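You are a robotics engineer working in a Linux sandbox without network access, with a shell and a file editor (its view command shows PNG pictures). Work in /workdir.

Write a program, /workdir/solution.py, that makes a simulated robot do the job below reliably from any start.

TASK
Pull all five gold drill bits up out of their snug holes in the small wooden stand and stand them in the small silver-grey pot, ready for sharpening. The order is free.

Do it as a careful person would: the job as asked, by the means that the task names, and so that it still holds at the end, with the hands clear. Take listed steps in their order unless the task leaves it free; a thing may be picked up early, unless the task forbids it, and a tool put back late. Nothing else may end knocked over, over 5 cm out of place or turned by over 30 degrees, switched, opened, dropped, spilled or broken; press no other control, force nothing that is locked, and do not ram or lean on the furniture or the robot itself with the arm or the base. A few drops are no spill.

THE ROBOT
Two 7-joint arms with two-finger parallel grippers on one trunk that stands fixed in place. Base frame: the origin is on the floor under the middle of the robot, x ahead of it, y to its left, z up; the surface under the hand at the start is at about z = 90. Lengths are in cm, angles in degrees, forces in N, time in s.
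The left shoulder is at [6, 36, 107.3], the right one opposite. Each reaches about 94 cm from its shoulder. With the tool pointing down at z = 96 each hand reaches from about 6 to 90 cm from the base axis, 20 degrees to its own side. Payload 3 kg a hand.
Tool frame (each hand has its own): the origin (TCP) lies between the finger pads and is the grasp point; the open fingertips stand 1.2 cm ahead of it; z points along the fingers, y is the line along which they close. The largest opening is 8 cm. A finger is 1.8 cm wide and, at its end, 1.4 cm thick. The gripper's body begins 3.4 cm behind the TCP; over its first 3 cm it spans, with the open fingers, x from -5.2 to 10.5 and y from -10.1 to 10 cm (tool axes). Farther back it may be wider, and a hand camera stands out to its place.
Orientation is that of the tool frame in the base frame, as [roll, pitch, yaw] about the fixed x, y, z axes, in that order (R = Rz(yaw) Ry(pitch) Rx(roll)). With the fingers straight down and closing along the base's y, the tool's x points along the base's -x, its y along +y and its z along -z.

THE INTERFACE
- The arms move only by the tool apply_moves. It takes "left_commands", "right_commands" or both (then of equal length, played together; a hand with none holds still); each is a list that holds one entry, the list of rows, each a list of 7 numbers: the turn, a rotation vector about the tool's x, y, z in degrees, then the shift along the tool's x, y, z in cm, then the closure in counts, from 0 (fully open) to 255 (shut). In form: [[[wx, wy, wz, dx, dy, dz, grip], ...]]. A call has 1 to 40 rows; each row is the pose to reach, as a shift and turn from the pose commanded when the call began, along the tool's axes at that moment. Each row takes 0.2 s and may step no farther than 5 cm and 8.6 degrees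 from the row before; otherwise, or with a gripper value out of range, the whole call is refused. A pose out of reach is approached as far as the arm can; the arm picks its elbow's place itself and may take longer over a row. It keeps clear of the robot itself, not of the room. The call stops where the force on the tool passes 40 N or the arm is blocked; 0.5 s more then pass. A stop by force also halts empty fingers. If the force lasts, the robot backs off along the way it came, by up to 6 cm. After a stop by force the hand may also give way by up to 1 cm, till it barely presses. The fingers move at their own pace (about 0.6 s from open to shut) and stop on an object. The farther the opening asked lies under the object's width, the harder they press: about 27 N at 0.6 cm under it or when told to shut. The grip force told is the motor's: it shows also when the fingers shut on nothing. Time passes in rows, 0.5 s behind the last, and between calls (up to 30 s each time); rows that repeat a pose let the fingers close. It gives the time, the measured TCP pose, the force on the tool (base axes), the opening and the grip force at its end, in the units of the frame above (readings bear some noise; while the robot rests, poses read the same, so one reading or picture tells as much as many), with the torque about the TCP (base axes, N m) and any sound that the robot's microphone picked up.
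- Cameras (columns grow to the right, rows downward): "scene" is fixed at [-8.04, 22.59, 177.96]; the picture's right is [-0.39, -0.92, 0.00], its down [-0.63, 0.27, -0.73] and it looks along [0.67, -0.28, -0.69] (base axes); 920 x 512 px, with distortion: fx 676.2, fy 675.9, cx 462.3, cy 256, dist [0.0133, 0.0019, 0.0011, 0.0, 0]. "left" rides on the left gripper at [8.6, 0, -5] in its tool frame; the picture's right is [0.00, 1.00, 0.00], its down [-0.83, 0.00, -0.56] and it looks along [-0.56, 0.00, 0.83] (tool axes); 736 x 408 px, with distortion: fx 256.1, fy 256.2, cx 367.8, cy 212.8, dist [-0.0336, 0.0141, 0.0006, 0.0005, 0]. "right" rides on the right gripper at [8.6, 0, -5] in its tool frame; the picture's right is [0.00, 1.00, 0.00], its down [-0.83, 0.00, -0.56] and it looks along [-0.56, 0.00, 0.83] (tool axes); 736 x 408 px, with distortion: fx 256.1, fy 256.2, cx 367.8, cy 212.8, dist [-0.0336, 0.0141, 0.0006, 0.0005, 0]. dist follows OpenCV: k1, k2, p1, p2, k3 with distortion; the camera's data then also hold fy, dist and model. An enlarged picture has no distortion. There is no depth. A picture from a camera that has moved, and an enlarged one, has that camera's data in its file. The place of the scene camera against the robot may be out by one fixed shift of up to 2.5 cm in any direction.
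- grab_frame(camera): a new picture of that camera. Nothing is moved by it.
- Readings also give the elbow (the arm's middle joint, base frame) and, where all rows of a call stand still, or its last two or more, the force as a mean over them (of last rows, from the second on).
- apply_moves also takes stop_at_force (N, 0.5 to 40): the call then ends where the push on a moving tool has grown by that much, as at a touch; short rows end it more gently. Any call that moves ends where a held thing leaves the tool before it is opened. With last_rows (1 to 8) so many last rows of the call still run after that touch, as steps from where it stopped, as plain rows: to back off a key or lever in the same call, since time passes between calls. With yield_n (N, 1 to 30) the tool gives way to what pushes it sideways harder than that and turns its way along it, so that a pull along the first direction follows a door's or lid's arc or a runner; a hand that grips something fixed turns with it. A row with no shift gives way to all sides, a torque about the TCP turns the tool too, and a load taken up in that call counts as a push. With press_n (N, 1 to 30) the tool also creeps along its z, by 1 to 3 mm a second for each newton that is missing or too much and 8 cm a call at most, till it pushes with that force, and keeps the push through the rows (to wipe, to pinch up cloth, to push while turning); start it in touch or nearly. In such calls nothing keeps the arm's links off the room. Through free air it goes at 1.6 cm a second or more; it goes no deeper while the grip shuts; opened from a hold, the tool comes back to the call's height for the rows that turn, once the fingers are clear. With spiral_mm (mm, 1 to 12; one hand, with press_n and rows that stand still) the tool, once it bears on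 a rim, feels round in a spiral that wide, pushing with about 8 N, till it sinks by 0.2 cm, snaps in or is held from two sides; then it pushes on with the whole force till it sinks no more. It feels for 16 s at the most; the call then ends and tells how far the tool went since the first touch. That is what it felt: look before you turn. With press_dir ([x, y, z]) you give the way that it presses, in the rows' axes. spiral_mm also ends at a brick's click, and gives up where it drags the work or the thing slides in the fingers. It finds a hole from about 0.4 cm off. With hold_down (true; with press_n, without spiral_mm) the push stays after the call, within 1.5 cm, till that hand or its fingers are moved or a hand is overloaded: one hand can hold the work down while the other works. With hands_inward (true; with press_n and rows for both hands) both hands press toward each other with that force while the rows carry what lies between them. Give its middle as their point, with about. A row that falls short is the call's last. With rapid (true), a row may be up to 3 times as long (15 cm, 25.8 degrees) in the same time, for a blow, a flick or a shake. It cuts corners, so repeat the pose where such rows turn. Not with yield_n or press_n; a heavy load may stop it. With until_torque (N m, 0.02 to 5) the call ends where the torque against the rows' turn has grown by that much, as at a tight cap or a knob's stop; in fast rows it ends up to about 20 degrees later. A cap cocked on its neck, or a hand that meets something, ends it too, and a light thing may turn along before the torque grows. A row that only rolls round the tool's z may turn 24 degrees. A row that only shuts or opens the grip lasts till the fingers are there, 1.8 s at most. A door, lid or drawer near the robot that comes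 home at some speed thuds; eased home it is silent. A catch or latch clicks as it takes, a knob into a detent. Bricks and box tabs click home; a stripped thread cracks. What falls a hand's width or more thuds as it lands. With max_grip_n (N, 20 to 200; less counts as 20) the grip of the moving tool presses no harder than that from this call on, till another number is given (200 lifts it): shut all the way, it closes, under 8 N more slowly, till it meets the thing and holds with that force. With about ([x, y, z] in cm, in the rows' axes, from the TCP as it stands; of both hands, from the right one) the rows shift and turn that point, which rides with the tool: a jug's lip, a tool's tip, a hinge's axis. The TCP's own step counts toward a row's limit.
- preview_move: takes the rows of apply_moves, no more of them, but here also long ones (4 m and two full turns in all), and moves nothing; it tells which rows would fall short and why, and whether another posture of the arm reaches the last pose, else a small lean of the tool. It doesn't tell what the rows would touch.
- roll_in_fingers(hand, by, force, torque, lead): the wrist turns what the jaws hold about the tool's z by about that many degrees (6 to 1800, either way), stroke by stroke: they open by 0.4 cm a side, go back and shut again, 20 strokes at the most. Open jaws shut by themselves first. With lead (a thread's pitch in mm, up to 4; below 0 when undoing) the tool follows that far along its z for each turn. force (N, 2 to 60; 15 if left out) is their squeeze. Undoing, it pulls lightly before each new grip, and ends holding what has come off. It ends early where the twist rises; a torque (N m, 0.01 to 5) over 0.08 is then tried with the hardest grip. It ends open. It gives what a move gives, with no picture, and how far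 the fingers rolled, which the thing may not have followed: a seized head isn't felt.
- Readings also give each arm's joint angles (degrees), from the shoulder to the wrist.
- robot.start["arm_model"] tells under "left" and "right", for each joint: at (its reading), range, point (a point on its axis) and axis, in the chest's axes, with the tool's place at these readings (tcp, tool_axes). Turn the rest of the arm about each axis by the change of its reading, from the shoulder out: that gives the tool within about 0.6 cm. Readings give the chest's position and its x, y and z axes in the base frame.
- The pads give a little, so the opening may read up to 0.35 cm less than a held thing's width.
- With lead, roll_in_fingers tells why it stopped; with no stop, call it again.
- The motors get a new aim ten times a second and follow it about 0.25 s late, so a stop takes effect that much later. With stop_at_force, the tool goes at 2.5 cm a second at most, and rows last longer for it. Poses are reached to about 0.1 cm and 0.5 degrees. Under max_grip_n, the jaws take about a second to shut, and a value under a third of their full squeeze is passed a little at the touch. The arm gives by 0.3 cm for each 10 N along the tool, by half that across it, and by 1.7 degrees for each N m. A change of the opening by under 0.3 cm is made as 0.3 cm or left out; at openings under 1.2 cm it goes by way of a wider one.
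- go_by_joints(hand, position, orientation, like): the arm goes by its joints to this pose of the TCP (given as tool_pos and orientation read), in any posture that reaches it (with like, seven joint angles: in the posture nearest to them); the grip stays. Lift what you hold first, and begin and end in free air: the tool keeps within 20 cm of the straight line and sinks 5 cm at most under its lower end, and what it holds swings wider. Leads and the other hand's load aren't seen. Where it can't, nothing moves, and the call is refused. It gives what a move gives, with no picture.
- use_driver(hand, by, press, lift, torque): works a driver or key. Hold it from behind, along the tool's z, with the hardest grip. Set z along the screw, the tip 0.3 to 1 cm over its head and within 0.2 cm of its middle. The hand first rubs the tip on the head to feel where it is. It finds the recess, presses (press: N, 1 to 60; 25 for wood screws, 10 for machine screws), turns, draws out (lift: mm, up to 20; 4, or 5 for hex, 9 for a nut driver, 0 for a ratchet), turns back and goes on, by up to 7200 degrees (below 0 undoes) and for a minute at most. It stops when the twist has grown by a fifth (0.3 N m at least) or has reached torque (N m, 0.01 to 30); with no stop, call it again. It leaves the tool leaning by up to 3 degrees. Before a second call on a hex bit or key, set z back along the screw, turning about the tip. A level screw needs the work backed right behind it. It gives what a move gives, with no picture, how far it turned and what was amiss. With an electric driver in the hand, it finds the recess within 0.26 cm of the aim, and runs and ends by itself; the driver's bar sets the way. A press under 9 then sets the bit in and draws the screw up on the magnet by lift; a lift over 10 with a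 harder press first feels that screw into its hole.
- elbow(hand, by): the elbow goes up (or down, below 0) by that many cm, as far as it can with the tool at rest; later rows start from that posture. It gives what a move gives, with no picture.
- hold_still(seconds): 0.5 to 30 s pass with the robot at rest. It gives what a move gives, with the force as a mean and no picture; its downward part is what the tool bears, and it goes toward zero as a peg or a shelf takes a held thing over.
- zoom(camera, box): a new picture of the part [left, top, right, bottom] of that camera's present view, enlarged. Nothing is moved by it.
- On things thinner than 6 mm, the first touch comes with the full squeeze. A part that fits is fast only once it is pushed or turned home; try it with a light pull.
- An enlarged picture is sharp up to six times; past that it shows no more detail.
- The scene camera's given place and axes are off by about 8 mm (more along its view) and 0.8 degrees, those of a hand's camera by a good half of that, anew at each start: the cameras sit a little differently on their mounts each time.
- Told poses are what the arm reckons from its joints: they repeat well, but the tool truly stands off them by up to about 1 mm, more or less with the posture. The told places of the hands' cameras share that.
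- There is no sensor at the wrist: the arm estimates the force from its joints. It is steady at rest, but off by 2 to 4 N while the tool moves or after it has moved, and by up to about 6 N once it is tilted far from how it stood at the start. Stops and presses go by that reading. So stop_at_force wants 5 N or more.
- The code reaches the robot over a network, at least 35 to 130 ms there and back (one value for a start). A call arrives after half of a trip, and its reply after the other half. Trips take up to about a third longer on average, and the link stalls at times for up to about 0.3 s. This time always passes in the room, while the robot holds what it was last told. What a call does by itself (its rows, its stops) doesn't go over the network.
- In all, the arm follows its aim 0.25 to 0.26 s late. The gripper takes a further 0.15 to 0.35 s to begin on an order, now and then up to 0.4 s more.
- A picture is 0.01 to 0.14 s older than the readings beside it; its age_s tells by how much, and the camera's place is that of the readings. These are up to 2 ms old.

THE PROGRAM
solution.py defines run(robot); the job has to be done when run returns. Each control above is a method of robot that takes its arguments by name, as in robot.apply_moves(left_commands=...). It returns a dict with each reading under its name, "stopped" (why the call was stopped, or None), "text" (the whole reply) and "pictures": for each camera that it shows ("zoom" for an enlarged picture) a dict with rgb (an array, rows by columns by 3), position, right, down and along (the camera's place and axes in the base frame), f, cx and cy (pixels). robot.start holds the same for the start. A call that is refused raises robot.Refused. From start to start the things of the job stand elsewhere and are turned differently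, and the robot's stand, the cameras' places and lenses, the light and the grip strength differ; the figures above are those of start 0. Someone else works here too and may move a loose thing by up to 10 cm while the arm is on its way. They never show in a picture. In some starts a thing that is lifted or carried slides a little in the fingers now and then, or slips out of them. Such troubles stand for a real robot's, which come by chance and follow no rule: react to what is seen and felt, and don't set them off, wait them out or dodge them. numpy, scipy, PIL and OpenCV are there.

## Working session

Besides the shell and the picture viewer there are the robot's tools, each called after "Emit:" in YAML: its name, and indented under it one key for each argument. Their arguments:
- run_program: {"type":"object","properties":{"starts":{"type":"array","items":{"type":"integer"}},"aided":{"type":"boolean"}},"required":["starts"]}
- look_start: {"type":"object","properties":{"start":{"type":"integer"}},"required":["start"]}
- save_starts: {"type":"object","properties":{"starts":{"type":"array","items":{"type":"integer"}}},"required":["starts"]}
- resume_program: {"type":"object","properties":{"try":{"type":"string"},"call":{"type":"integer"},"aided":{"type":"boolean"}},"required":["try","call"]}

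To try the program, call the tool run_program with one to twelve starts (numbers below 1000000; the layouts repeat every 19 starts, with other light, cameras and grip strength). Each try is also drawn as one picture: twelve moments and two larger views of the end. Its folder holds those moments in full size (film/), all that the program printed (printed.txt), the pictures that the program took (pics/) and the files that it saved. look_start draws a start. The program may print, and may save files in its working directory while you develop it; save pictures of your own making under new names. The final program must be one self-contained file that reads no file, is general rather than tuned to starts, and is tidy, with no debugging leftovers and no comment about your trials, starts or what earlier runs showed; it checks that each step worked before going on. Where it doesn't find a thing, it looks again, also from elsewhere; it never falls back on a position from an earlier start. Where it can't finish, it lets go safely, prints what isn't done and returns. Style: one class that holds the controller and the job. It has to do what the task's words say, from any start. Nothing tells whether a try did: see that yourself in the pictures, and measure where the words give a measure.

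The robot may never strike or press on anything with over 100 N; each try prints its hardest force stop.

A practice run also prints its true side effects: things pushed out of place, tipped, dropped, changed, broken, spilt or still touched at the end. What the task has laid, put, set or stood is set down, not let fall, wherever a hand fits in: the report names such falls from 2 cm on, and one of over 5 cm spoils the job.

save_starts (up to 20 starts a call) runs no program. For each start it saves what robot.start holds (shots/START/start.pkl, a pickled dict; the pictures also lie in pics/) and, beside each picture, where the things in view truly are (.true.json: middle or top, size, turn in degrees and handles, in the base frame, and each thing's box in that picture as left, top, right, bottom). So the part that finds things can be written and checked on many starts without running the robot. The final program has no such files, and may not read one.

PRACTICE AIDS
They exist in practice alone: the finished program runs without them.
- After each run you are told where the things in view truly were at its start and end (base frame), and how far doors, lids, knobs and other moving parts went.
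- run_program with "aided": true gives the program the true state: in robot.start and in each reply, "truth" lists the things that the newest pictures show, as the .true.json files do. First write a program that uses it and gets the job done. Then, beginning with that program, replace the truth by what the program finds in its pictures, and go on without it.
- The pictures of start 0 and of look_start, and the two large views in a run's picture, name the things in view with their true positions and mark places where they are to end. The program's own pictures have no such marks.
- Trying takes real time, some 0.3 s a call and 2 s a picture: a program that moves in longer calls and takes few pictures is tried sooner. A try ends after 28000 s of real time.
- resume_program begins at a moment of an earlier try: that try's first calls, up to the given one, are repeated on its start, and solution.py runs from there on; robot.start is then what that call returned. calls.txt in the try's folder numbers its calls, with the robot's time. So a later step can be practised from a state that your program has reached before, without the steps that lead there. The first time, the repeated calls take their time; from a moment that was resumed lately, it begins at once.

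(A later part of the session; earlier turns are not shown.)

```bash
cd /workdir && ls && wc -l parts/*.py && cat build.sh && cat runs/033_start167/trace.txt | cut -c1-220 | head -150
```

```text
__pycache__
armmodel.py
build.sh
cams.py
det.py
devtail.py
devtest.py
e1.py
e2.py
e3.py
e4.py
e5.py
e6.py
ed.py
first.pkl
first3.pkl
handviews.pkl
lib.py
mk_heldset.py
mk_potset.py
mk_rimcrops.py
mk_rimset.py
moved.py
ov1.py
ov2.py
ov3.py
overlay.py
parts
parts_old1
parts_old2
parts_old3
parts_old4
phys0.pkl
pics
plan_dev.py
potfit.py
pv.py
rep.py
rimcrops.pkl
rimset.pkl
runs
shots
sm.py
solution.py
standfit.py
start0
summ.py
summ2.py
survey0.pkl
survey1.pkl
t_calls.py
t_count.py
t_count2.py
t_first.py
t_first2.py
t_first3.py
t_first4.py
t_first5.py
t_flat.py
t_held.py
t_heldset.py
t_like.py
t_like2.py
t_like3.py
t_loose.py
t_loose2.py
t_loose3.py
t_low.py
t_near.py
t_park.py
t_pick.py
t_plan.py
t_pot.py
t_potset.py
t_potshow.py
t_push.py
t_ref.py
t_ref2.py
t_ref3.py
t_ref4.py
t_ref5.py
t_refit.py
t_rim.py
t_rim2.py
t_rim3.py
t_rod.py
t_route.py
t_slip.py
t_slips.py
t_spot.py
t_st.py
t_stand.py
t_stop.py
t_stop2.py
t_stray.py
tr.py
tri.py
  163 parts/p0.py
  197 parts/p1.py
  471 parts/p2.py
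  239 parts/p3.py
  610 parts/p4.py
 1680 total
cd /workdir; cat parts/p*.py > solution.py; if [ "$1" != final ]; then cat devtail.py >> solution.py; fi; python -m py_compile solution.py
if [ "$1" = test ]; then cat devtest.py >> solution.py; fi
0 0 spot 54.41
1 6 look 0.74 [-11.38   2.64 122.74]
4 9 spot 43.56
4 9 look 0.41 [ -8.08   4.22 116.33]
8 15 stand [50.29 84.24 -0.    0.79] [ 0.24  0.38 -0.92  0.01  0.    0.  ] [89. 86.]
8 15 look 0.47 [  0.76   0.83 110.86]
10 18 stand [50.3  84.18 -0.    0.79] [ 0.22 -0.17 -0.91 -0.    0.   -0.  ] [ 81.  81. 104.]
10 18 look 0.91 [ -1.3   13.75 107.12]
12 20 stand [50.25 84.17 -0.    0.79] [ 0.5  -0.14 -0.85 -0.   -0.01 -0.  ] [ 80.  79. 100.  98.]
12 20 posts [2.   1.95 1.93 1.91 1.77 0.42 0.32]
12 20 idle 50.82
13 20 look 1.38 [-31.83  25.45 117.99]
18 29 pot_in [-31.2   12.96] [-31.2   12.96] 0.05 [-33.49  12.83] 1.1
18 29 look 1.61 [-38.    18.1  112.85]
21 32 confirm [-33.56  12.84] [1.12 1.36]
21 32 plan [-0.  -0.   9.7] 1.08 12.25 [-1.11 -1.56 -1.11  1.24 -3.1   4.12]
21 32 plan [-4.1  -0.    8.79] 0.97 12.4 [-0.76  1.32 -0.99 -0.36  3.13  4.47]
21 32 plan [-6.86 -0.    6.86] 1.12 22.49 [ 2.18  1.51 -3.38 -0.56 -3.03  3.92]
26 50 grip 1.0 0.61 [ 0.3 -0.2  1.2] [ -0.06   6.02 100.56]
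27 53 standing 12.48 [ 0.92  1.88 -2.9   2.54  3.12  3.9 ]
27 53 look 2.03 [-27.05  16.8  118.62]
30 STOP go_by_joints stopped (left hand): the held thing left the tool; the commanded pose is now the measured one
31 61 look 0.4 [-14.65   5.71 116.85]
33 63 look 2.57 [-26.42  35.99 117.52]
36 68 look 0.75 [-36.4    9.56 118.49]
40 76 look 0.57 [-35.98  -2.91 102.82]
44 80 look 0.48 [-35.57  -2.77 106.04]
49 87 look 0.81 [-48.78  14.02 107.9 ]
52 90 loose [-41.25   3.54  90.55 -40.07   3.05 100.77] [-0.02 -0.01  0.8 ] [0.28]
52 90 look 5.81 [  2.69  24.72 114.45]
56 97 look 0.19 [  0.77  11.86 107.15]
58 100 look 0.3 [  3.34  15.35 106.95]
61 105 look 0.37 [  5.59   9.73 107.92]
64 109 loose [ 1.7  -2.34 92.48  1.92  7.88 91.23] [0.13 0.14 0.67] [0.23]
64 109 look 0.1 [  5.05   4.41 104.43]
66 112 look 0.27 [  5.9    4.46 103.87]
69 116 look 0.37 [  2.69   9.38 102.53]
72 120 loose [  2.28   9.23  91.     1.12   9.44 101.23] [-0.07  0.31  0.72] [0.3]
72 120 look 6.17 [ -2.09  22.75 115.67]
74 124 look 6.11 [ -6.63  29.68 115.15]
76 127 look 6.06 [ -5.86  29.9  113.09]
78 131 look 2.64 [ -3.16  -0.3  112.39]
80 133 look 1.38 [-54.62  21.45 102.66]
84 139 look 0.79 [-38.91  -1.55 106.05]
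89 147 look 0.69 [-37.43  -2.03 105.7 ]
93 152 loose [-37.     3.74  91.07 -47.22   2.43  91.3 ] [-0.02  0.02  0.27] [0.1]
93 152 look 0.94 [-36.85  19.22 112.06]
97 158 look 0.83 [-42.52  20.35 111.02]
101 164 loose [-28.97  16.87  90.39 -39.19  15.62  90.29] [0.7  0.79 0.87] [0.74]
101 164 push 239.64 [ 0.97 -0.53  0.84 -0.44 -0.34] [ 6.89 -4.07  0.  ]
102 172 push 177.93 [ 0.9   2.37  1.03 -0.46 -0.42] [-5.71  5.6   0.  ]
103 179 push 203.35 [ 0.94 -2.31  3.15 -0.25 -0.42] [-5.42 -5.89  0.  ]
104 186 push 186.43 [ 0.91 -1.45  3.14 -0.28 -0.35] [ 0.94 -7.94  0.  ]
105 193 push 222.5 [ 1.   -1.13  0.02 -0.53 -0.44] [ 3.4  -7.24  0.  ]
106 200 plan [-0.  -0.  10.2] 1.28 11.79 [ 1.63  1.82 -2.61  0.89 -3.14  2.92]
106 200 plan [-4.31 -0.    9.24] 0.99 11.71 [-1.18  1.43 -0.87 -0.18 -3.07  4.39]
112 222 grip 1.0 0.71 [-0.6 -0.2 -0.9] [  0.05   2.99 101.03]
113 224 standing 11.83 [ 0.88  1.95 -1.87  0.67  3.13  3.35]
113 224 look 2.29 [-37.4   16.81 118.48]
117 232 pot_in [-33.56  12.84] [-33.4  12.8] 1.06 [-33.4  12.8] 1.06
121 239 refused 3.0
129 252 down 0.0 3.31 [ 0.6 -1.   0.4]
131 256 look 1.65 [-36.35  20.1  115.  ]
134 259 pot_in [-33.56  12.84] [-33.67  12.9 ] 1.46 [-33.67  12.9 ] 1.46
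134 259 look 1.52 [-37.64  13.88 116.43]
138 264 pot_in [-33.56  12.84] [-33.44  12.86] 1.19 [-33.44  12.86] 1.19
138 264 potted [0.55] [0.55] [-32.28  13.03]
138 264 plan [-0. -0. 11.] 1.32 7.5 [ 1.3  -1.15 -4.35  1.81  3.09  1.59]
138 264 plan [-4.65 -0.    9.97] 1.01 11.43 [-1.63  0.44  0.21  0.18 -3.1   3.97]
138 264 plan [ 4.65 -0.    9.97] 1.03 12.86 [ 0.36 -0.3  -2.46  0.44  0.29  3.97]
138 264 plan [-7.78 -0.    7.78] 1.09 18.53 [ 1.12  0.64 -3.52 -0.18 -3.01  3.95]
144 285 grip 1.0 0.78 [-0.2  0.5  1.7] [ -0.01  -0.02 101.81]
145 287 standing 11.81 [-0.35  0.82 -3.85  2.88  3.16  3.03]
145 287 look 2.45 [-43.43  17.   111.53]
150 295 pot_in [-33.57  12.86] [-33.48  12.82] 1.19 [-33.49  12.82] 1.22
154 299 refused 3.0
162 310 down 0.0 6.76 [-0.5 -0.4  0.4]
164 312 down 0.0 5.48 [-0.7 -0.7 -0.3]
166 313 down 0.0 4.17 [0.1 0.7 1. ]
168 314 down 0.0 3.02 [0.7 0.1 0.3]
170 319 look 1.56 [-42.19  22.44 113.26]
172 320 pot_in [-33.57  12.86] [-33.7  12.8] 1.45 [-33.7   12.79] 1.45
172 320 look 1.79 [-27.48  15.94 117.97]
176 325 pot_in [-33.57  12.86] [-33.53  12.92] 1.32 [-33.53  12.92] 1.32
176 325 potted [0.64 0.59] [0.64 0.59] [-35.32  12.74 -32.36  13.  ]
176 325 plan [-0.  -0.  11.8] 1.5 11.02 [-0.57  1.4   0.01 -0.57  3.16  4.08]
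176 325 plan [-4.99 -0.   10.69] 1.04 10.92 [-0.63  1.62 -0.29  0.54 -2.84  4.09]
181 342 grip 1.0 0.88 [-0.9  0.   0.4] [ -0.    -2.98 102.58]
182 STOP apply_moves stopped in row 6 (left hand): the held thing left the tool; the commanded pose is now the measured one
183 345 look 0.64 [ -8.54   2.69 115.55]
187 351 look 0.32 [ -6.06  10.11 112.19]
189 352 posts [1.   1.   0.02 0.01 0.01 0.01 0.01]
189 352 plan [-0.  -0.  11.8] 1.58 10.39 [ 0.53 -0.96 -1.77  1.24  3.1   1.54]
189 352 plan [-4.99 -0.   10.69] 1.11 14.02 [-1.05  1.23  0.31  0.16  3.46  4.14]
189 352 plan [ 4.99 -0.   10.69] 1.28 17.18 [ 0.26 -0.04 -2.39  4.23 -3.15  4.13]
194 371 grip 1.0 0.88 [-0.9  0.6 -1. ] [  0.07  -3.01 102.64]
195 373 standing 9.21 [ 0.8  -0.82 -1.72  1.41  3.02  1.17]
195 373 look 2.49 [-40.54  18.85 111.42]
200 381 pot_in [-33.65  12.82] [-33.62  12.87] 1.26 [-33.62  12.87] 1.26
205 389 down 0.0 4.79 [ 1.7 -0.8 -2. ]
207 391 down 0.0 3.54 [-0.5  0.7 -0.9]
209 392 down 0.0 2.26 [-1.1  0.   0.7]
211 393 down 0.0 1.11 [ 0.4  0.  -0.5]
213 399 look 1.39 [-28.41  18.89 116.81]
216 402 pot_in [-33.65  12.82] [-33.62  12.84] 1.4 [-33.62  12.84] 1.4
216 402 look 1.88 [-45.31  18.34 109.82]
219 406 pot_in [-33.65  12.82] [-33.58  12.88] 1.34 [-33.58  12.88] 1.34
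219 406 potted [0.59 0.64 0.61] [0.6  0.64 0.61] [-34.64  13.47 -35.27  12.78 -32.32  13.04]
219 406 plan [-0.  -0.  12.6] 1.81 13.28 [-0.15  1.55 -0.5   0.3   3.15  4.68]
219 406 plan [-5.32 -0.   11.42] 0.99 13.69 [-0.24  1.62 -0.4  -0.04 -2.83  4.03]
219 406 plan [ 5.32 -0.   11.42] 1.08 21.32 [ 0.59  1.42 -1.63 -0.08  0.42  4.11]
219 406 plan [-8.91 -0.    8.91] 0.94 21.62 [ 0.33  1.75 -1.92 -0.34 -2.96  4.63]
226 430 grip 1.0 0.99 [ 0.4  0.9 -1.6] [  0.    -5.99 103.5 ]
227 STOP apply_moves stopped in row 5 (left hand): the held thing left the tool; the commanded pose is now the measured one
228 433 look 0.51 [ -4.06   4.68 111.  ]
231 437 look 0.33 [ -4.29   8.59 110.88]
233 439 posts [1.   0.01 0.03 0.02 0.01 0.01 0.02]
233 439 plan [-0.  -0.  12.6] 1.73 13.67 [ 0.97  1.37 -0.62  0.79 -3.23  4.96]
233 439 plan [-5.32 -0.   11.42] 1.12 10.86 [ 1.25 -0.7  -2.12  0.58  3.17  0.95]
238 456 grip 1.0 0.99 [-0.4 -0.9 -0.8] [ -0.02  -6.01 103.4 ]
239 458 standing 13.22 [-0.12  1.56  0.17  0.58 -2.81  4.44]
239 458 look 2.24 [-25.93  18.56 118.47]
243 465 pot_in [-33.61  12.86] [-33.58  12.77] 1.02 [-33.58  12.78] 1.02
250 475 down 0.0 7.82 [ 0.4  0.2 -1.1]
252 476 down 0.0 6.48 [ 1.1 -1.6 -0.8]
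254 478 down 0.0 5.23 [ 1.5 -0.6 -1.5]
256 479 down 0.0 3.97 [ 1.2 -0.4 -1.2]
258 484 look 1.31 [-40.08  21.37 111.74]
260 486 pot_in [-33.61  12.86] [-33.64  12.88] 1.1 [-33.64  12.88] 1.1
260 486 look 1.57 [-30.96  16.53 114.73]
264 491 pot_in [-33.61  12.86] [-33.59  12.94] 1.22 [-33.59  12.94] 1.2
264 491 potted [0.51 0.41 0.67 0.29] [0.81 0.44 0.68 0.69] [-31.95  13.5  -34.67  13.51 -35.3   12.82 -32.34  13.08]
264 491 push 226.68 [ 1.04 -1.27 -0.05 -0.54 -0.58] [ 2.37 -7.64  0.  ]
265 500 push 221.97 [ 0.9  -2.05  0.09 -0.47 -0.47] [-3.69 -7.1   0.  ]
266 507 push 207.2 [ 0.93 -0.02  0.15 -0.46 -0.3 ] [ 8.   -0.19  0.  ]
267 514 push 190.55 [ 0.91 -0.68 -0.04 -0.46 -0.56] [ 6.2  -5.06  0.  ]
268 521 push 173.48 [ 0.99 -2.    0.18 -0.41 -0.35] [-3.35 -7.27  0.  ]
269 527 push 226.76 [ 0.92 -2.23  0.36 -0.43 -0.42] [-4.91 -6.31  0.  ]
270 534 look 0.75 [ -8.47   0.05 114.71]
273 539 look 0.23 [ -7.18   8.3  117.67]
275 541 posts [0.02 0.01 0.03 0.02 0.01 0.01 0.03]
275 541 look 0.55 [-32.81  27.83 125.76]
278 545 pot_in [-33.63  12.9 ] [-33.56  12.84] 1.09 [-33.55  12.84] 1.09
```

```bash
cd /workdir && cat pv.py && cat parts/p4.py
```

```text
# python pv.py N:start:k ...  -> sheet of the pictures
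import sys
from rep import *
from overlay import sheet
ims=[]; C={}
for a in sys.argv[1:]:
    n,s,k=a.split(':'); key=n+':'+s
    if key not in C: C[key]=log(key)['log']
    p=list(C[key][int(k)][2]['pictures'].values())[0]; im=cv2.resize(np.ascontiguousarray(p['rgb']),(644,357),interpolation=cv2.INTER_AREA)
    cv2.putText(im,a,(5,15),0,.5,(0,255,0)); ims.append(im)
sheet(ims,2)
    # ---------------------------------------------------------------- surveying

    def bits_in(self, *places):
        return [bit for bit in self.bits if bit["where"] in places]

    def leaning(self):
        return [bit for bit in self.bits_in("pot") if unit(bit["ends"][1] - bit["ends"][0])[2] < 0.99]

    @staticmethod
    def seat_of(post):
        """Foot and tip of a bit that stands in that post."""
        return np.array([0, POSTS[post], PLANK[5]]) + np.outer([0, bit_length(BORES[post])], UP)

    def sight_stand(self):
        """Find the stand roughly, turning the hands on the spot if the first pictures don't show it."""
        if self.spot_stand(self.first_views.values()):
            return
        for roll in (-1.2, 1.2, -2.4, 2.4):
            for self.hand in HANDS:
                home = self.tool()
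                self.glide(home @ pose_of(turn(roll * UP), -4 * UP), stop_at_force=8)
                views = [self.snap(), self.snap("scene")]
                self.glide(home)
                if self.spot_stand(views):
                    return
        raise Trouble("the stand is not to be seen")

    def measure_stand(self, views=()):
        """Fit the bench frame and the camera's mount to close views of the stand from several sides."""
        views = list(views)
        for _ in range(7):
            self.map_robot()
            views.append(self.look_at(STAND_MARKS, (17, 27), views))
            agreeing = self.refit_stand(views)
            self.trace("stand", self.bench_place, self.mounts[self.hand], agreeing)
            if sum(count >= 45 for count in agreeing) >= 4 and (abs(self.mounts[self.hand]) < 4 * MOUNT_SLACK).all():
                self.map_robot()
                return views
        raise Trouble("the stand could not be measured")

    def filled_posts(self):
        """The posts over which gold shows, seen twice from across the row."""
        views = [self.look_at(STAND_MARKS, (20, 30), side=np.array([-0.6, y, 0.78])) for y in (-0.2, 0.2)]
        scores = np.mean([self.post_scores(view) for view in views], 0)
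        self.trace("posts", scores)
        return [post for post in range(len(POSTS)) if scores[post] > 0.5]

    def survey(self):
        """Tie the bench frame to the stand, pick the working arm, and find the bits and the pot."""
        self.sight_stand()
        self.hand = min(HANDS, key=lambda hand: np.linalg.norm(self.shoulder(hand)[:2]))
        self.map_robot()
        self.set_opening(3.0)
        views = []
        while not (views and self.spot_stand(views[-1:], within=10)):
            if len(views) == 3:
                raise Trouble("the stand is not to be seen from near")
            views.append(self.look_at(STAND_MARKS, (26, 36), views, margin=5.0))
        views = self.measure_stand(views[-1:])
        scores = np.max([self.post_scores(view) for view in views], 0) + np.mean([self.post_scores(view) for view in views], 0)
        self.trace("posts", scores)
        self.bits = [dict(diameter=BORES[post], length=bit_length(BORES[post]), post=post, where="stand", ends=self.seat_of(post),
                          tries=0, failed_holds=[], doubtful=False) for post in sorted(np.argsort(-scores)[:BIT_COUNT])[::-1]]
        self.park_other_arm()
        self.find_pot(views)

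    def park_other_arm(self):
        """Draw the resting arm back, if it hangs near the stretch of bench that the working arm needs."""
        worker, shoulder = self.hand, self.shoulder(self.hand)

        def nearness(tools):
            return np.min([rod_distance(tools[..., :3, 3], shoulder + 15 * UP, np.array([x, y, 125]))
                           for x, y in ((0, 0), (-30, 15), (-30, -12))], 0)

        def strokes(choices):
            reach, height = np.clip(choices[:, 1:2], 25, 50), np.clip(choices[:, 2:3], 15, 30)
            outward = turn(choices[:, :1] * UP) @ self.to_bench[:3, :3]
            tools = pose_of(turn(choices[:, 3:] * UP) @ np.diag([-1, 1, -1]),
                            self.shoulder(self.hand) + reach * outward[:, :, 0] + height * UP)
            return tools, tools, 0.15 * np.maximum(45 - nearness(tools), 0) + 9 * np.maximum(abs(choices[:, 0]) - 1.1, 0)

        self.trace("idle", nearness(self.tool(self.other_hand())))
        if nearness(self.tool(self.other_hand())) < 32:
            self.hand = self.other_hand()
            self.map_robot()
            choices = self.random.uniform([-1.1, 25, 15, -np.pi], [1.1, 50, 30, np.pi], (1500, 4))
            plan = self.choose(strokes, choices, np.array([0.1, 3, 3, 0.2]), self.tool_balls(), margin=6.0)
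            self.trace("park", plan["cost"], plan["choice"], nearness(plan["top"]))
            if plan["cost"] < HOPELESS:
                with suppress(Trouble):
                    self.travel(plan["posture"], 6.0)
            self.hand = worker
        self.map_robot()

    def search(self, guesses, guesses_in, confirm, origin):
        """Look closely at the best guesses, and while there are none over more of the bench, from the origin outward.

        guesses_in gives (score, points) pairs for a view; confirm looks at such points and tells if the thing is there.
        """
        unseen = np.mgrid[-50:17:4, -28:41:4, origin[2]:origin[2] + 0.5].reshape(3, -1).T
        unseen = unseen[np.min([self.distance(unseen * [1, 1, 0] + z * UP, self.room_map) for z in (97, 108, 125)], 0) > 1.5]
        tried = []
        for _ in range(16):
            guesses = [(score, points) for score, points in guesses
                       if all(np.linalg.norm(points.mean(0) - place) > 3 for place in tried)]
            try:
                if guesses:
                    points = max(guesses, key=lambda guess: guess[0])[1]
                    tried.append(points.mean(0))
                    if confirm(points):
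                        return True
                elif len(unseen):
                    away = np.linalg.norm(unseen - unseen[np.linalg.norm(unseen - origin, axis=1).argmin()], axis=1)
                    patch, unseen = unseen[away < 15], unseen[away > 5]
                    view = self.look_at(patch, (22, 36))
                    guesses = guesses_in(view)
                    near = np.linalg.norm(unseen - self.camera_pose(view)[:3, 3], axis=1) < 48
                    unseen = unseen[~(near & view["sees"](unseen))]
            except Slip:
                raise
            except Trouble as trouble:
                self.recover(trouble)
        return False

    def set_pot(self, middle):
        for bit in self.bits_in("pot"):
            bit["ends"] = bit["ends"] + np.r_[middle - self.pot, 0]
        self.pot = middle
        self.map_things()

    def find_pot(self, views):
        """Find the pot, in these views or in new ones, and measure its place in two close views."""
        def guesses_in(view):
            return [(score, self.rim(middle)) for score, middle in self.pot_guesses(view)
                    if score > 0.45 and self.distance(np.r_[middle, 97][None], self.room_map)[0] > 1.5]

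        def confirm(rim):
            view = self.look_at(rim, (22, 32))
            middle = self.pot_in(view, rim.mean(0)[:2])
            if middle is None:
                return False
            other = self.look_at(self.rim(middle), (18, 26), [view])
            middle = self.fit_pot([view, other], middle)[0]
            matches = [self.rim_match(one, middle)[1] for one in (view, other)]
            self.trace("confirm", middle, matches)
            found = sum(matches) > (1.2 if known and np.linalg.norm(middle - self.pot) < 0.8 else 1.65)
            if found:
                self.set_pot(middle)
            return found

        known = self.pot is not None
        self.map_pot_anywhere()
        guesses = [guess for view in (*views, self.snap("scene")) for guess in guesses_in(view)]
        guesses += [(0.65, self.rim(self.pot))] if known else []
        if not self.search(guesses, guesses_in, confirm, np.r_[self.pot if known else (-20, 0), RIM_HEIGHT]):
            raise Trouble("the pot is not to be seen")

    def pot_stayed(self, view):
        """Check the pot's place against a view; if it is not there, find it anew."""
        middle = self.pot_in(view, self.pot)
        if middle is not None and np.linalg.norm(middle - self.pot) < 0.8:
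            return True
        self.find_pot([view])
        return False

    def inspect_pot(self, apart=False):
        """See from several sides where the pot is and how the bits stand in it. Returns the bits that do not show."""
        views, missing = [], self.bits_in("pot")
        for _ in range(4):
            if not missing:
                break
            marks = self.rim(self.pot) + np.outer(np.arange(12) % 2, 3 * UP)
            views.append(self.look_at(marks, (15, 23), views))
            if not self.pot_stayed(views[-1]):
                views = []
            elif len(views) > 1:
                self.set_pot(self.fit_pot(views, self.pot)[0])
                missing = self.fit_potted(views, apart)
                self.map_things()
        return missing

    def find_bit(self, bit):
        """See where a bit has got to: back into its hole, onto the bench, or into the pot."""
        def guesses_in(view):
            sighted[:] = [(score, streak, view) for score, streak in self.streak_guesses(view, bit)
                          if score > 0.08 + 0.004 * np.linalg.norm(streak.mean(0)[:2] - place[:2])]
            return [guess[:2] for guess in sighted]

        def confirm(rough):
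            closer = self.look_at(rough, (17, 25))
            guesses = [(streak, closer) for _, streak in self.streak_guesses(closer, bit) if cdist(streak, rough).min() < 9]
            guesses += [(streak, view) for score, streak, view in sighted if streak is rough and score > 0.25]
            for streak, view in guesses[:1] + guesses[1:][-1:]:
                views = [view]
                rays = self.camera_pose(view)[:3, 3] - streak
                marks = np.vstack([streak + height * rays / rays[:, 2:] for height in (0, 0, 4, 8)])
                for _ in range(2):
                    views.append(self.look_at(marks, (16, 24), views))
                ends, match = self.fit_loose(views, bit, streak)
                if match > 0.52:
                    bit.update(where="bench", ends=ends)
                    return True
            return False

        sighted, place = [], bit["last_seen"]
        off_pot = np.linalg.norm(place[:2] - self.pot)
        entered = off_pot < MOUTH_RADIUS and place[2] < RIM_HEIGHT + bit["length"] / 2
        bit["ends"] = None
        self.map_things()
        if np.linalg.norm((place - self.seat_of(bit["post"])[0])[:2]) < 2 and bit["post"] in self.filled_posts():
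            bit.update(where="stand", ends=self.seat_of(bit["post"]))
        elif not (entered and self.is_in_pot(bit, apart=True)
                  or self.search([], guesses_in, confirm, np.r_[place[:2], BENCH_TOP + 1])
                  or off_pot < 5 and self.is_in_pot(bit, apart=False)):
            bit["tries"] += 3
            raise Trouble("a dropped bit is not to be seen")
        self.map_things()

    def is_in_pot(self, bit, apart):
        bit.update(where="pot", doubtful=not apart, ends=np.r_[self.pot, POT_FLOOR] + np.outer([0, bit["length"]], UP))
        if self.inspect_pot(apart):
            bit.update(where="lost", ends=None)
        return bit["where"] == "pot"

    # ---------------------------------------------------------------- planning for a bit

    @staticmethod
    def tools_for(in_hand, feet, axes, rolls):
        """Tool poses that put a bit, with foot and tip at in_hand in the tool frame, on those feet and along those axes."""
        sides = np.stack([np.cos(rolls), np.sin(rolls), 0 * rolls], 1)
        return rod_frame(feet, axes, sides) @ np.linalg.inv(rod_frame(in_hand[0], unit(in_hand[1] - in_hand[0]), [0, 1, 0]))

    @staticmethod
    def holds_for(bit):
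        """Ways to hold the bit, near its tip and plainest first: (cost, foot and tip in the tool frame)."""
        def hold(slant, depth):
            return np.outer([depth - bit["length"], depth], [np.sin(slant), 0, -np.cos(slant)])

        if bit["where"] == "stand":
            return [(0.8 * abs(slant) + 1.0 * bool(slant), hold(slant, min(0.9, bit["length"] - 9.7)))
                    for slant in np.radians([0, 25, -25, 45, -45, 65, 85])]
        tilt = np.arccos(unit(bit["ends"][1] - bit["ends"][0])[2])
        ways = [(0, 0, 1.3), (1, 0, 2.6), (3, 0.25, 1.5), (3, -0.25, 1.5), (3, 0, 4.2)]
        ways += [(8, 0, bit["length"] - rest) for rest in (5.8, 3.5, 1.2)]
        return [(cost, hold(sign * (tilt - less), depth) + [0, 0, (1.2 - bit["diameter"] / 2 + 0.9 * abs(less)) * np.sin(tilt)])
                for cost, less, depth in ways for sign in (1, -1) if depth * np.cos(tilt - less) < 2.8]

    def plan_grasp(self, bit, in_hand, near=None):
        """The hand's way straight down to the bit; a bit on the bench is planned for with the last stretch left out."""
        loose, balls = bit["where"] == "bench", self.hand_balls(bit["diameter"] + 1.3)
        foot, tip = bit["ends"] + LAST_STRETCH * UP * loose

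        def strokes(choices):
            ends = self.tools_for(in_hand, foot, unit(tip - foot), choices[:, 0])
            cost = 0.3 * abs(ends[:, 1, 1]) + 50 * (ends[:, 2, 2] > 0.1)
            if loose:
                cost += 40 * np.maximum(0.7 - self.ball_room(ends, balls), 0)
                cost += 200 * np.maximum(abs(ends[:, 2, 1]) - 0.04, 0) * (tip[2] < BENCH_TOP + 4)
            return shifted(ends, 7.5 * UP), ends, cost

        self.map_things(without=[bit])
        plan = self.choose(strokes, self.random.uniform(-np.pi, np.pi, (300, 1)), np.array([0.15]), balls, near)
        self.map_things()
        return plan

    def plan_standing(self, bit, in_hand, near=None, blocked=()):
        """How to stand a bit, held as given, in the pot: upright by the wall and right down, if the room allows.

        The free parameters are the foot's place, the lean, the hand's roll and how far short of the floor it stops.
        """
        radius, length, others = bit["diameter"] / 2, bit["length"], self.bits_in("pot")
        entry = self.pot_top() + 2.5
        on_rim = sum(abs(place[2] - RIM_HEIGHT) < 0.9 for place in blocked)
        balls = self.hand_balls(bit["diameter"] + 0.7)

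        def within(offsets, limit):
            return offsets * np.minimum(1, limit / np.linalg.norm(offsets, axis=1, keepdims=True).clip(1e-6))

        def strokes(choices):
< truncated lines 291-329 >
...n_grasp(bit, in_hand)
            cost += 6 * sum(np.linalg.norm(in_hand - failed) < 0.5 for failed in bit["failed_holds"])
            if grasp["cost"] > (CRAMPED if lying else HOPELESS) or least < 1.0 + cost + grasp["cost"]:
                continue
            standing = self.plan_standing(bit, in_hand, grasp["posture"])
            if standing["cost"] < HOPELESS:
                again = self.plan_grasp(bit, in_hand, standing["posture"])
                grasp = again if again["cost"] < grasp["cost"] + 3 else grasp
            elif not lying:
                continue
            self.trace("plan", in_hand[0], grasp["cost"], standing["cost"], standing["choice"])
            cost += grasp["cost"] + min(standing["cost"], REGRIP if lying else np.inf)
            if cost < least:
                least, best = cost, (in_hand, grasp)
        return best

    def plan_push(self, bit, stretch):
        """A stroke down beside a cramped bit from where the shut fingers can push it that far toward free room.

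        The free parameters are the place along the bit, the heading of the push, and the hand's roll and lean.
        """
        (foot, tip), balls = bit["ends"], self.hand_balls(0)
        line = np.linspace(foot, tip, 6) * [1, 1, 0] + BENCH_TOP * UP

        def strokes(choices):
            ways = turn(choices[:, 1:2] * UP)[:, :, 0]
            axes = turn(np.c_[choices[:, 3:], 0 * ways[:, 0]]) @ turn(choices[:, 2:3] * UP) @ np.diag([-1, 1, -1])
            starts = line[0] + np.clip(choices[:, :1], 0.08, 0.92) * (line[-1] - line[0]) - 3 * ways
            ends = pose_of(axes, starts - 1.2 * axes[:, :, 2])
            ends = shifted(ends, np.outer(BENCH_TOP + LAST_STRETCH - self.lowest(ends, balls[:12]), UP))
            cost = 4 * abs(ways @ unit(tip - foot)) + 2 * np.linalg.norm(choices[:, 3:], axis=1)
            cost += 30 * np.maximum(2 - rod_distance(starts, line[0], line[-1] + 1e-3), 0)
            for share in np.linspace(0, 1, 5):
                cost += 20 * np.maximum(0.8 - self.ball_room(shifted(ends, share * stretch * ways), balls), 0)
                moved = line + (1 + share * (stretch - 2.5)) * ways[:, None]
                cost += 4 * np.maximum(1.1 - self.distance(moved + 2 * UP).min(1), 0)
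            return shifted(ends, 7.5 * UP), ends, cost + np.maximum(10 - self.distance(moved + 10 * UP), 0).mean(1)

        choices = self.random.uniform([0, -np.pi, -np.pi, -0.6, -0.6], [1, np.pi, np.pi, 0.6, 0.6], (4000, 5))
        self.map_things(without=[bit])
        plan = self.choose(strokes, choices, np.array([0.1, 0.15, 0.2, 0.1, 0.1]), balls)
        self.map_things()
        return plan, stretch * turn(plan["choice"][1] * UP)[:, 0]

    # ---------------------------------------------------------------- the steps of the job

    def descend(self, plan, to_bench):
        """Go down a planned stroke, and if asked on to the bench by feel. Returns whether the hand got there."""
        end = shifted(plan["end"], -(LAST_STRETCH + 0.2) * UP * to_bench)
        self.travel(plan["posture"])
        if not self.glide(plan["end"], stop_at_force=10) and to_bench:
            self.glide(end, 0.2, stop_at_force=7)
        return np.linalg.norm((self.tool() - end)[:3, 3]) < 0.8

    def push_clear(self, bit):
        """Push a bit along the bench, away from whatever keeps the hand from taking it."""
        plan, push = self.plan_push(bit, 8.0)
        self.trace("push", plan["cost"], plan["choice"], push)
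        if plan["cost"] > HOPELESS:
            return
        self.set_opening(0)
        if self.descend(plan, True):
            self.glide(shifted(self.tool(), 0.2 * UP))
            self.glide(shifted(self.tool(), push), 0.4, stop_at_force=10)
            self.glide(shifted(self.tool(), 0.5 * UP - 0.1 * push))
        bit.update(where="lost", last_seen=bit["ends"].mean(0) + 0.7 * push)
        self.glide(shifted(self.tool(), 3 * UP), stop_at_force=10)

    def take(self, bit):
        """Grip the bit near its tip and lift it straight up."""
        lying, transfer = bit["where"] == "bench", self.plan_transfer(bit)
        if not transfer:
            if lying:
                self.push_clear(bit)
            raise Trouble("the hand found no room to take a bit to the pot")
        in_hand, plan = transfer
        self.set_opening(bit["diameter"] + 1.3)
        arrived = self.descend(plan, lying)
        if arrived:
            self.set_opening(0)
        self.trace("grip", arrived, self.opening(), self.reading[self.hand + "_force"], self.tool()[:3, 3])
        if not (arrived and self.holds(bit)):
            self.set_opening(bit["diameter"] + 1.3)
            self.glide(plan["top"])
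            if lying:
                bit["failed_holds"].append(in_hand)
            else:
                self.measure_stand()
            bit.update(where="lost", last_seen=bit["ends"].mean(0))
            raise Trouble("the fingers did not get the bit")
        if lying:
            in_hand = apply(np.linalg.inv(self.tool()), bit["ends"]) * [1, 0, 1]
        bit.update(where="hand", taken_from=bit["where"], in_hand=in_hand, ends=None,
                   gripped_at=self.opening(), slid=False, doubtful=False)
        self.held = bit
        self.map_things()
        if self.glide(plan["top"], 0.8):
            self.let_go(plan["top"])
            raise Trouble("the bit did not come up")

    def height_in_pot(self, bit):
        return apply(self.tool(), bit["in_hand"])[0, 2] - POT_FLOOR

    def lower(self, bit, top, end, wary):
        """Lower the bit into the pot till it touches, if wary stage by stage; back off if the pot is not in its place."""
        up = unit((top - end)[:3, 3])
        safe = top
        for height in (3.8, 2.5, 1.2, 0) if wary else (0,):
            goal = shifted(end, height * up)
            touched = self.glide(goal, 0.5, stop_at_force=7)
            view = self.snap()
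            if self.shows_rim(view, self.pot):
                middle = self.pot_in(view, self.pot)
                if middle is None or np.linalg.norm(middle - self.pot) > 0.9:
                    self.trace("pushed", self.height_in_pot(bit))
                    self.glide(safe, 0.7)
                    return
            self.trace("down", bool(touched), self.height_in_pot(bit), self.reading[self.hand + "_force"])
            if touched:
                return
            safe = goal

    def let_go(self, top):
        """Open the fingers a little and draw them off along the bit."""
        bit, ends = self.held, apply(self.tool(), self.held["in_hand"])
        bit.update(where="lost", last_seen=ends.mean(0))
        if np.linalg.norm(ends[0, :2] - self.pot) < MOUTH_RADIUS and ends[0, 2] < RIM_HEIGHT:
            bit.update(where="pot", ends=ends - (ends[0, 2] - POT_FLOOR) * UP)
        self.set_opening(bit["diameter"] + 0.7)
        self.glide(top, 0.8)
        self.map_things()

    def stand_in_pot(self, bit):
        """Carry the held bit over the pot, lower it in and let go, trying other spots while it catches on something."""
        blocked = []
        for _ in range(8):
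            if bit["slid"] and bit["taken_from"] == "bench":
                bit["in_hand"] = self.fit_held(self.look_at(self.rim(self.pot), (16, 28)), bit)
            bit["slid"] = False
            plan = self.plan_standing(bit, bit["in_hand"], blocked=blocked)
            self.trace("standing", plan["cost"], plan["choice"])
            if plan["cost"] > (HOPELESS if bit["taken_from"] == "stand" else REGRIP):
                break
            camera = dict(camera=self.hand, pose=np.linalg.inv(self.to_bench) @ plan["top"] @ self.arms[self.hand]["camera"],
                          sees=lambda points: self.in_sight(plan["top"][None], points, self.tool_balls())[0])
            if self.shows_rim(camera, self.pot):
                self.travel(plan["posture"])
                view = self.snap()
            else:
                view = self.look_at(self.rim(self.pot), (16, 28))
            before = self.pot
            if not self.pot_stayed(view) and np.linalg.norm(self.pot - before) > 0.5:
                self.inspect_pot()
                continue
            self.travel(plan["posture"])
            if bit["slid"]:
                continue
            self.glide(plan["top"])
            self.lower(bit, plan["top"], plan["end"], wary=bool(blocked or self.leaning()))
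            planned = apply(plan["end"], bit["in_hand"])[0, 2] - POT_FLOOR
            if self.height_in_pot(bit) < min(max(planned + 0.6, 1.7 + len(blocked)), MOST_SHORT):
                return self.let_go(plan["top"])
            blocked.append(apply(self.tool(), bit["in_hand"])[0])
            self.glide(plan["top"], 0.7)
            self.inspect_pot()
        self.put_down(bit)
        raise Trouble("a bit could not be stood in the pot")

    def put_down(self, bit):
        """Free the hand of a bit so that it can be taken anew: in its hole if the hold allows, else on the bench."""
        plan = self.plan_grasp(dict(bit, ends=self.seat_of(bit["post"]) + 4.2 * UP), bit["in_hand"])
        if plan["cost"] < HOPELESS and np.linalg.norm(bit["in_hand"][0]) > 7:
            self.put_back(bit, plan)
        else:
            self.lay_aside(bit)

    def lay_aside(self, bit):
        """Lay a bit that is held crosswise on a clear part of the bench."""
        def strokes(choices):
            axes = turn(choices[:, 2:3] * UP)[:, :, 0]
            middles = np.c_[choices[:, :2], np.full(len(choices), BENCH_TOP + bit["diameter"] / 2 + LAST_STRETCH)]
            ends = self.tools_for(bit["in_hand"], middles - axes * bit["length"] / 2, axes, choices[:, 2] + choices[:, 3])
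            around = middles[:, None] + np.vstack([r * circle(16) + 2 * UP for r in (0, 4, 8, 12)])
            cost = 20 * np.maximum(3 - self.distance(around), 0).mean(1) + 50 * (ends[:, 2, 2] > -0.9)
            at_tip = shifted(ends, axes * np.linalg.norm(bit["in_hand"][1]))
            cost += 2 * np.maximum(4 - self.ball_room(at_tip, self.hand_balls(2)[12:]), 0)
            return shifted(ends, 7.5 * UP), ends, cost + 5 * np.maximum(-40 - choices[:, 0], 0)

        choices = self.random.uniform([-40, -20, -np.pi, -np.pi], [10, 35, np.pi, np.pi], (2000, 4))
        plan = self.choose(strokes, choices, np.array([2, 2, 0.2, 0]), self.tool_balls())
        self.trace("aside", plan["cost"], plan["choice"])
        if plan["cost"] > HOPELESS:
            raise Trouble("the hand finds no room to lay a bit down")
        self.descend(plan, True)
        self.let_go(plan["top"])

    def put_back(self, bit, plan):
        """Return the held bit to its hole, feeling for the bore."""
        self.travel(plan["posture"])
        self.glide(plan["end"], stop_at_force=7)
        self.play(np.zeros((3, 6)), press_n=6, spiral_mm=5, press_dir=(-self.tool()[2, :3]).tolist())
        self.trace("back", self.tool()[:3, 3] - plan["end"][:3, 3])
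        if self.tool()[2, 3] < plan["end"][2, 3] - 0.4:
            self.glide(shifted(self.tool(), (PLANK[5] - POT_FLOOR - self.height_in_pot(bit)) * UP), 0.5, stop_at_force=7)
        self.let_go(shifted(self.tool(), 7 * UP))

    def recover(self, trouble):
        """Get the hand clear after a step that went wrong."""
        print("Trouble:", trouble)
        balls, here = self.tool_balls(), self.tool()
        goals = shifted(here, 3 * unit(np.vstack([UP, -here[:3, 2], circle(8) + UP])))
        with suppress(Trouble):
            self.glide(goals[self.ball_room(goals, balls).argmax()], 0.8)

    def give_up(self):
        """Get rid of a held bit: back into its hole, else straight down onto what is under it."""
        for _ in range(2):
            with suppress(Trouble):
                if self.held:
                    self.put_down(self.held)
        with suppress(Trouble):
            if self.held:
                here = self.tool()
                self.glide(shifted(here, (BENCH_TOP - POT_FLOOR - self.height_in_pot(self.held)) * UP), 1.0, stop_at_force=7)
                self.let_go(here)

    def advance(self, bit):
        """Take a bit from wherever it is into the pot, and check that it shows there."""
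        if bit["where"] == "lost":
            self.find_bit(bit)
        if bit["where"] in ("stand", "bench"):
            self.take(bit)
        if bit["where"] == "hand":
            self.stand_in_pot(bit)
            if self.inspect_pot(apart=bit["taken_from"] == "bench"):
                bit.update(where="lost", last_seen=np.r_[self.pot, RIM_HEIGHT])

    def to_do(self):
        """The bits that are still to be moved, in order; one that stays on the bench waits till the stand is empty."""
        bits = self.bits_in("hand") + self.bits_in("lost", "bench") + self.bits_in("stand")
        return sorted((bit for bit in bits if bit["tries"] < MOST_TRIES), key=lambda bit: bit["where"] == "bench" and bit["tries"] > 5)

    def move_bits(self):
        while self.to_do():
            bit = self.to_do()[0]
            bit["tries"] += 1
            try:
                self.advance(bit)
            except Trouble as trouble:
                self.recover(trouble)
            if bit["tries"] >= MOST_TRIES:
                self.give_up()

    def check_result(self):
        """Look at the stand and the pot once more, and put what is amiss back on the list."""
        filled = self.filled_posts()
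        for bit in self.bits:
            if bit["post"] in filled:
                bit.update(where="stand", ends=self.seat_of(bit["post"]))
        self.map_things()
        if not self.pot_stayed(self.look_at(self.rim(self.pot), (32, 42), margin=6.0)):
            for bit in self.inspect_pot():
                bit.update(where="lost", last_seen=np.r_[self.pot, RIM_HEIGHT])
            raise Trouble("the pot was not where it had been")

    def report(self):
        if not self.bits:
            print("Not done: the stand with the bits was not found, and nothing was moved.")
        for bit in self.bits_in("stand", "hand", "bench", "lost"):
            place = "was not found again" if bit["where"] == "lost" else f"is left where it is ({bit['where']})"
            print(f"Not done: the {10 * bit['diameter']:.0f} mm bit {place}.")
        doubtful = [bit for bit in self.bits_in("pot") if bit["doubtful"]]
        for bit in doubtful:
            print(f"Not sure: the {10 * bit['diameter']:.0f} mm bit is not on the bench, but can't be made out in the pot.")
        if len(self.bits_in("pot")) == BIT_COUNT and not doubtful:
            print("Done: all five bits stand in the pot.")

    def run(self):
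        for _ in range(4):
            try:
                if self.pot is None:
                    self.survey()
                self.move_bits()
                self.check_result()
                if not self.to_do():
                    break
            except Trouble as trouble:
                self.recover(trouble)
        self.report()


def run(robot):
    BitMover(robot).run()
```

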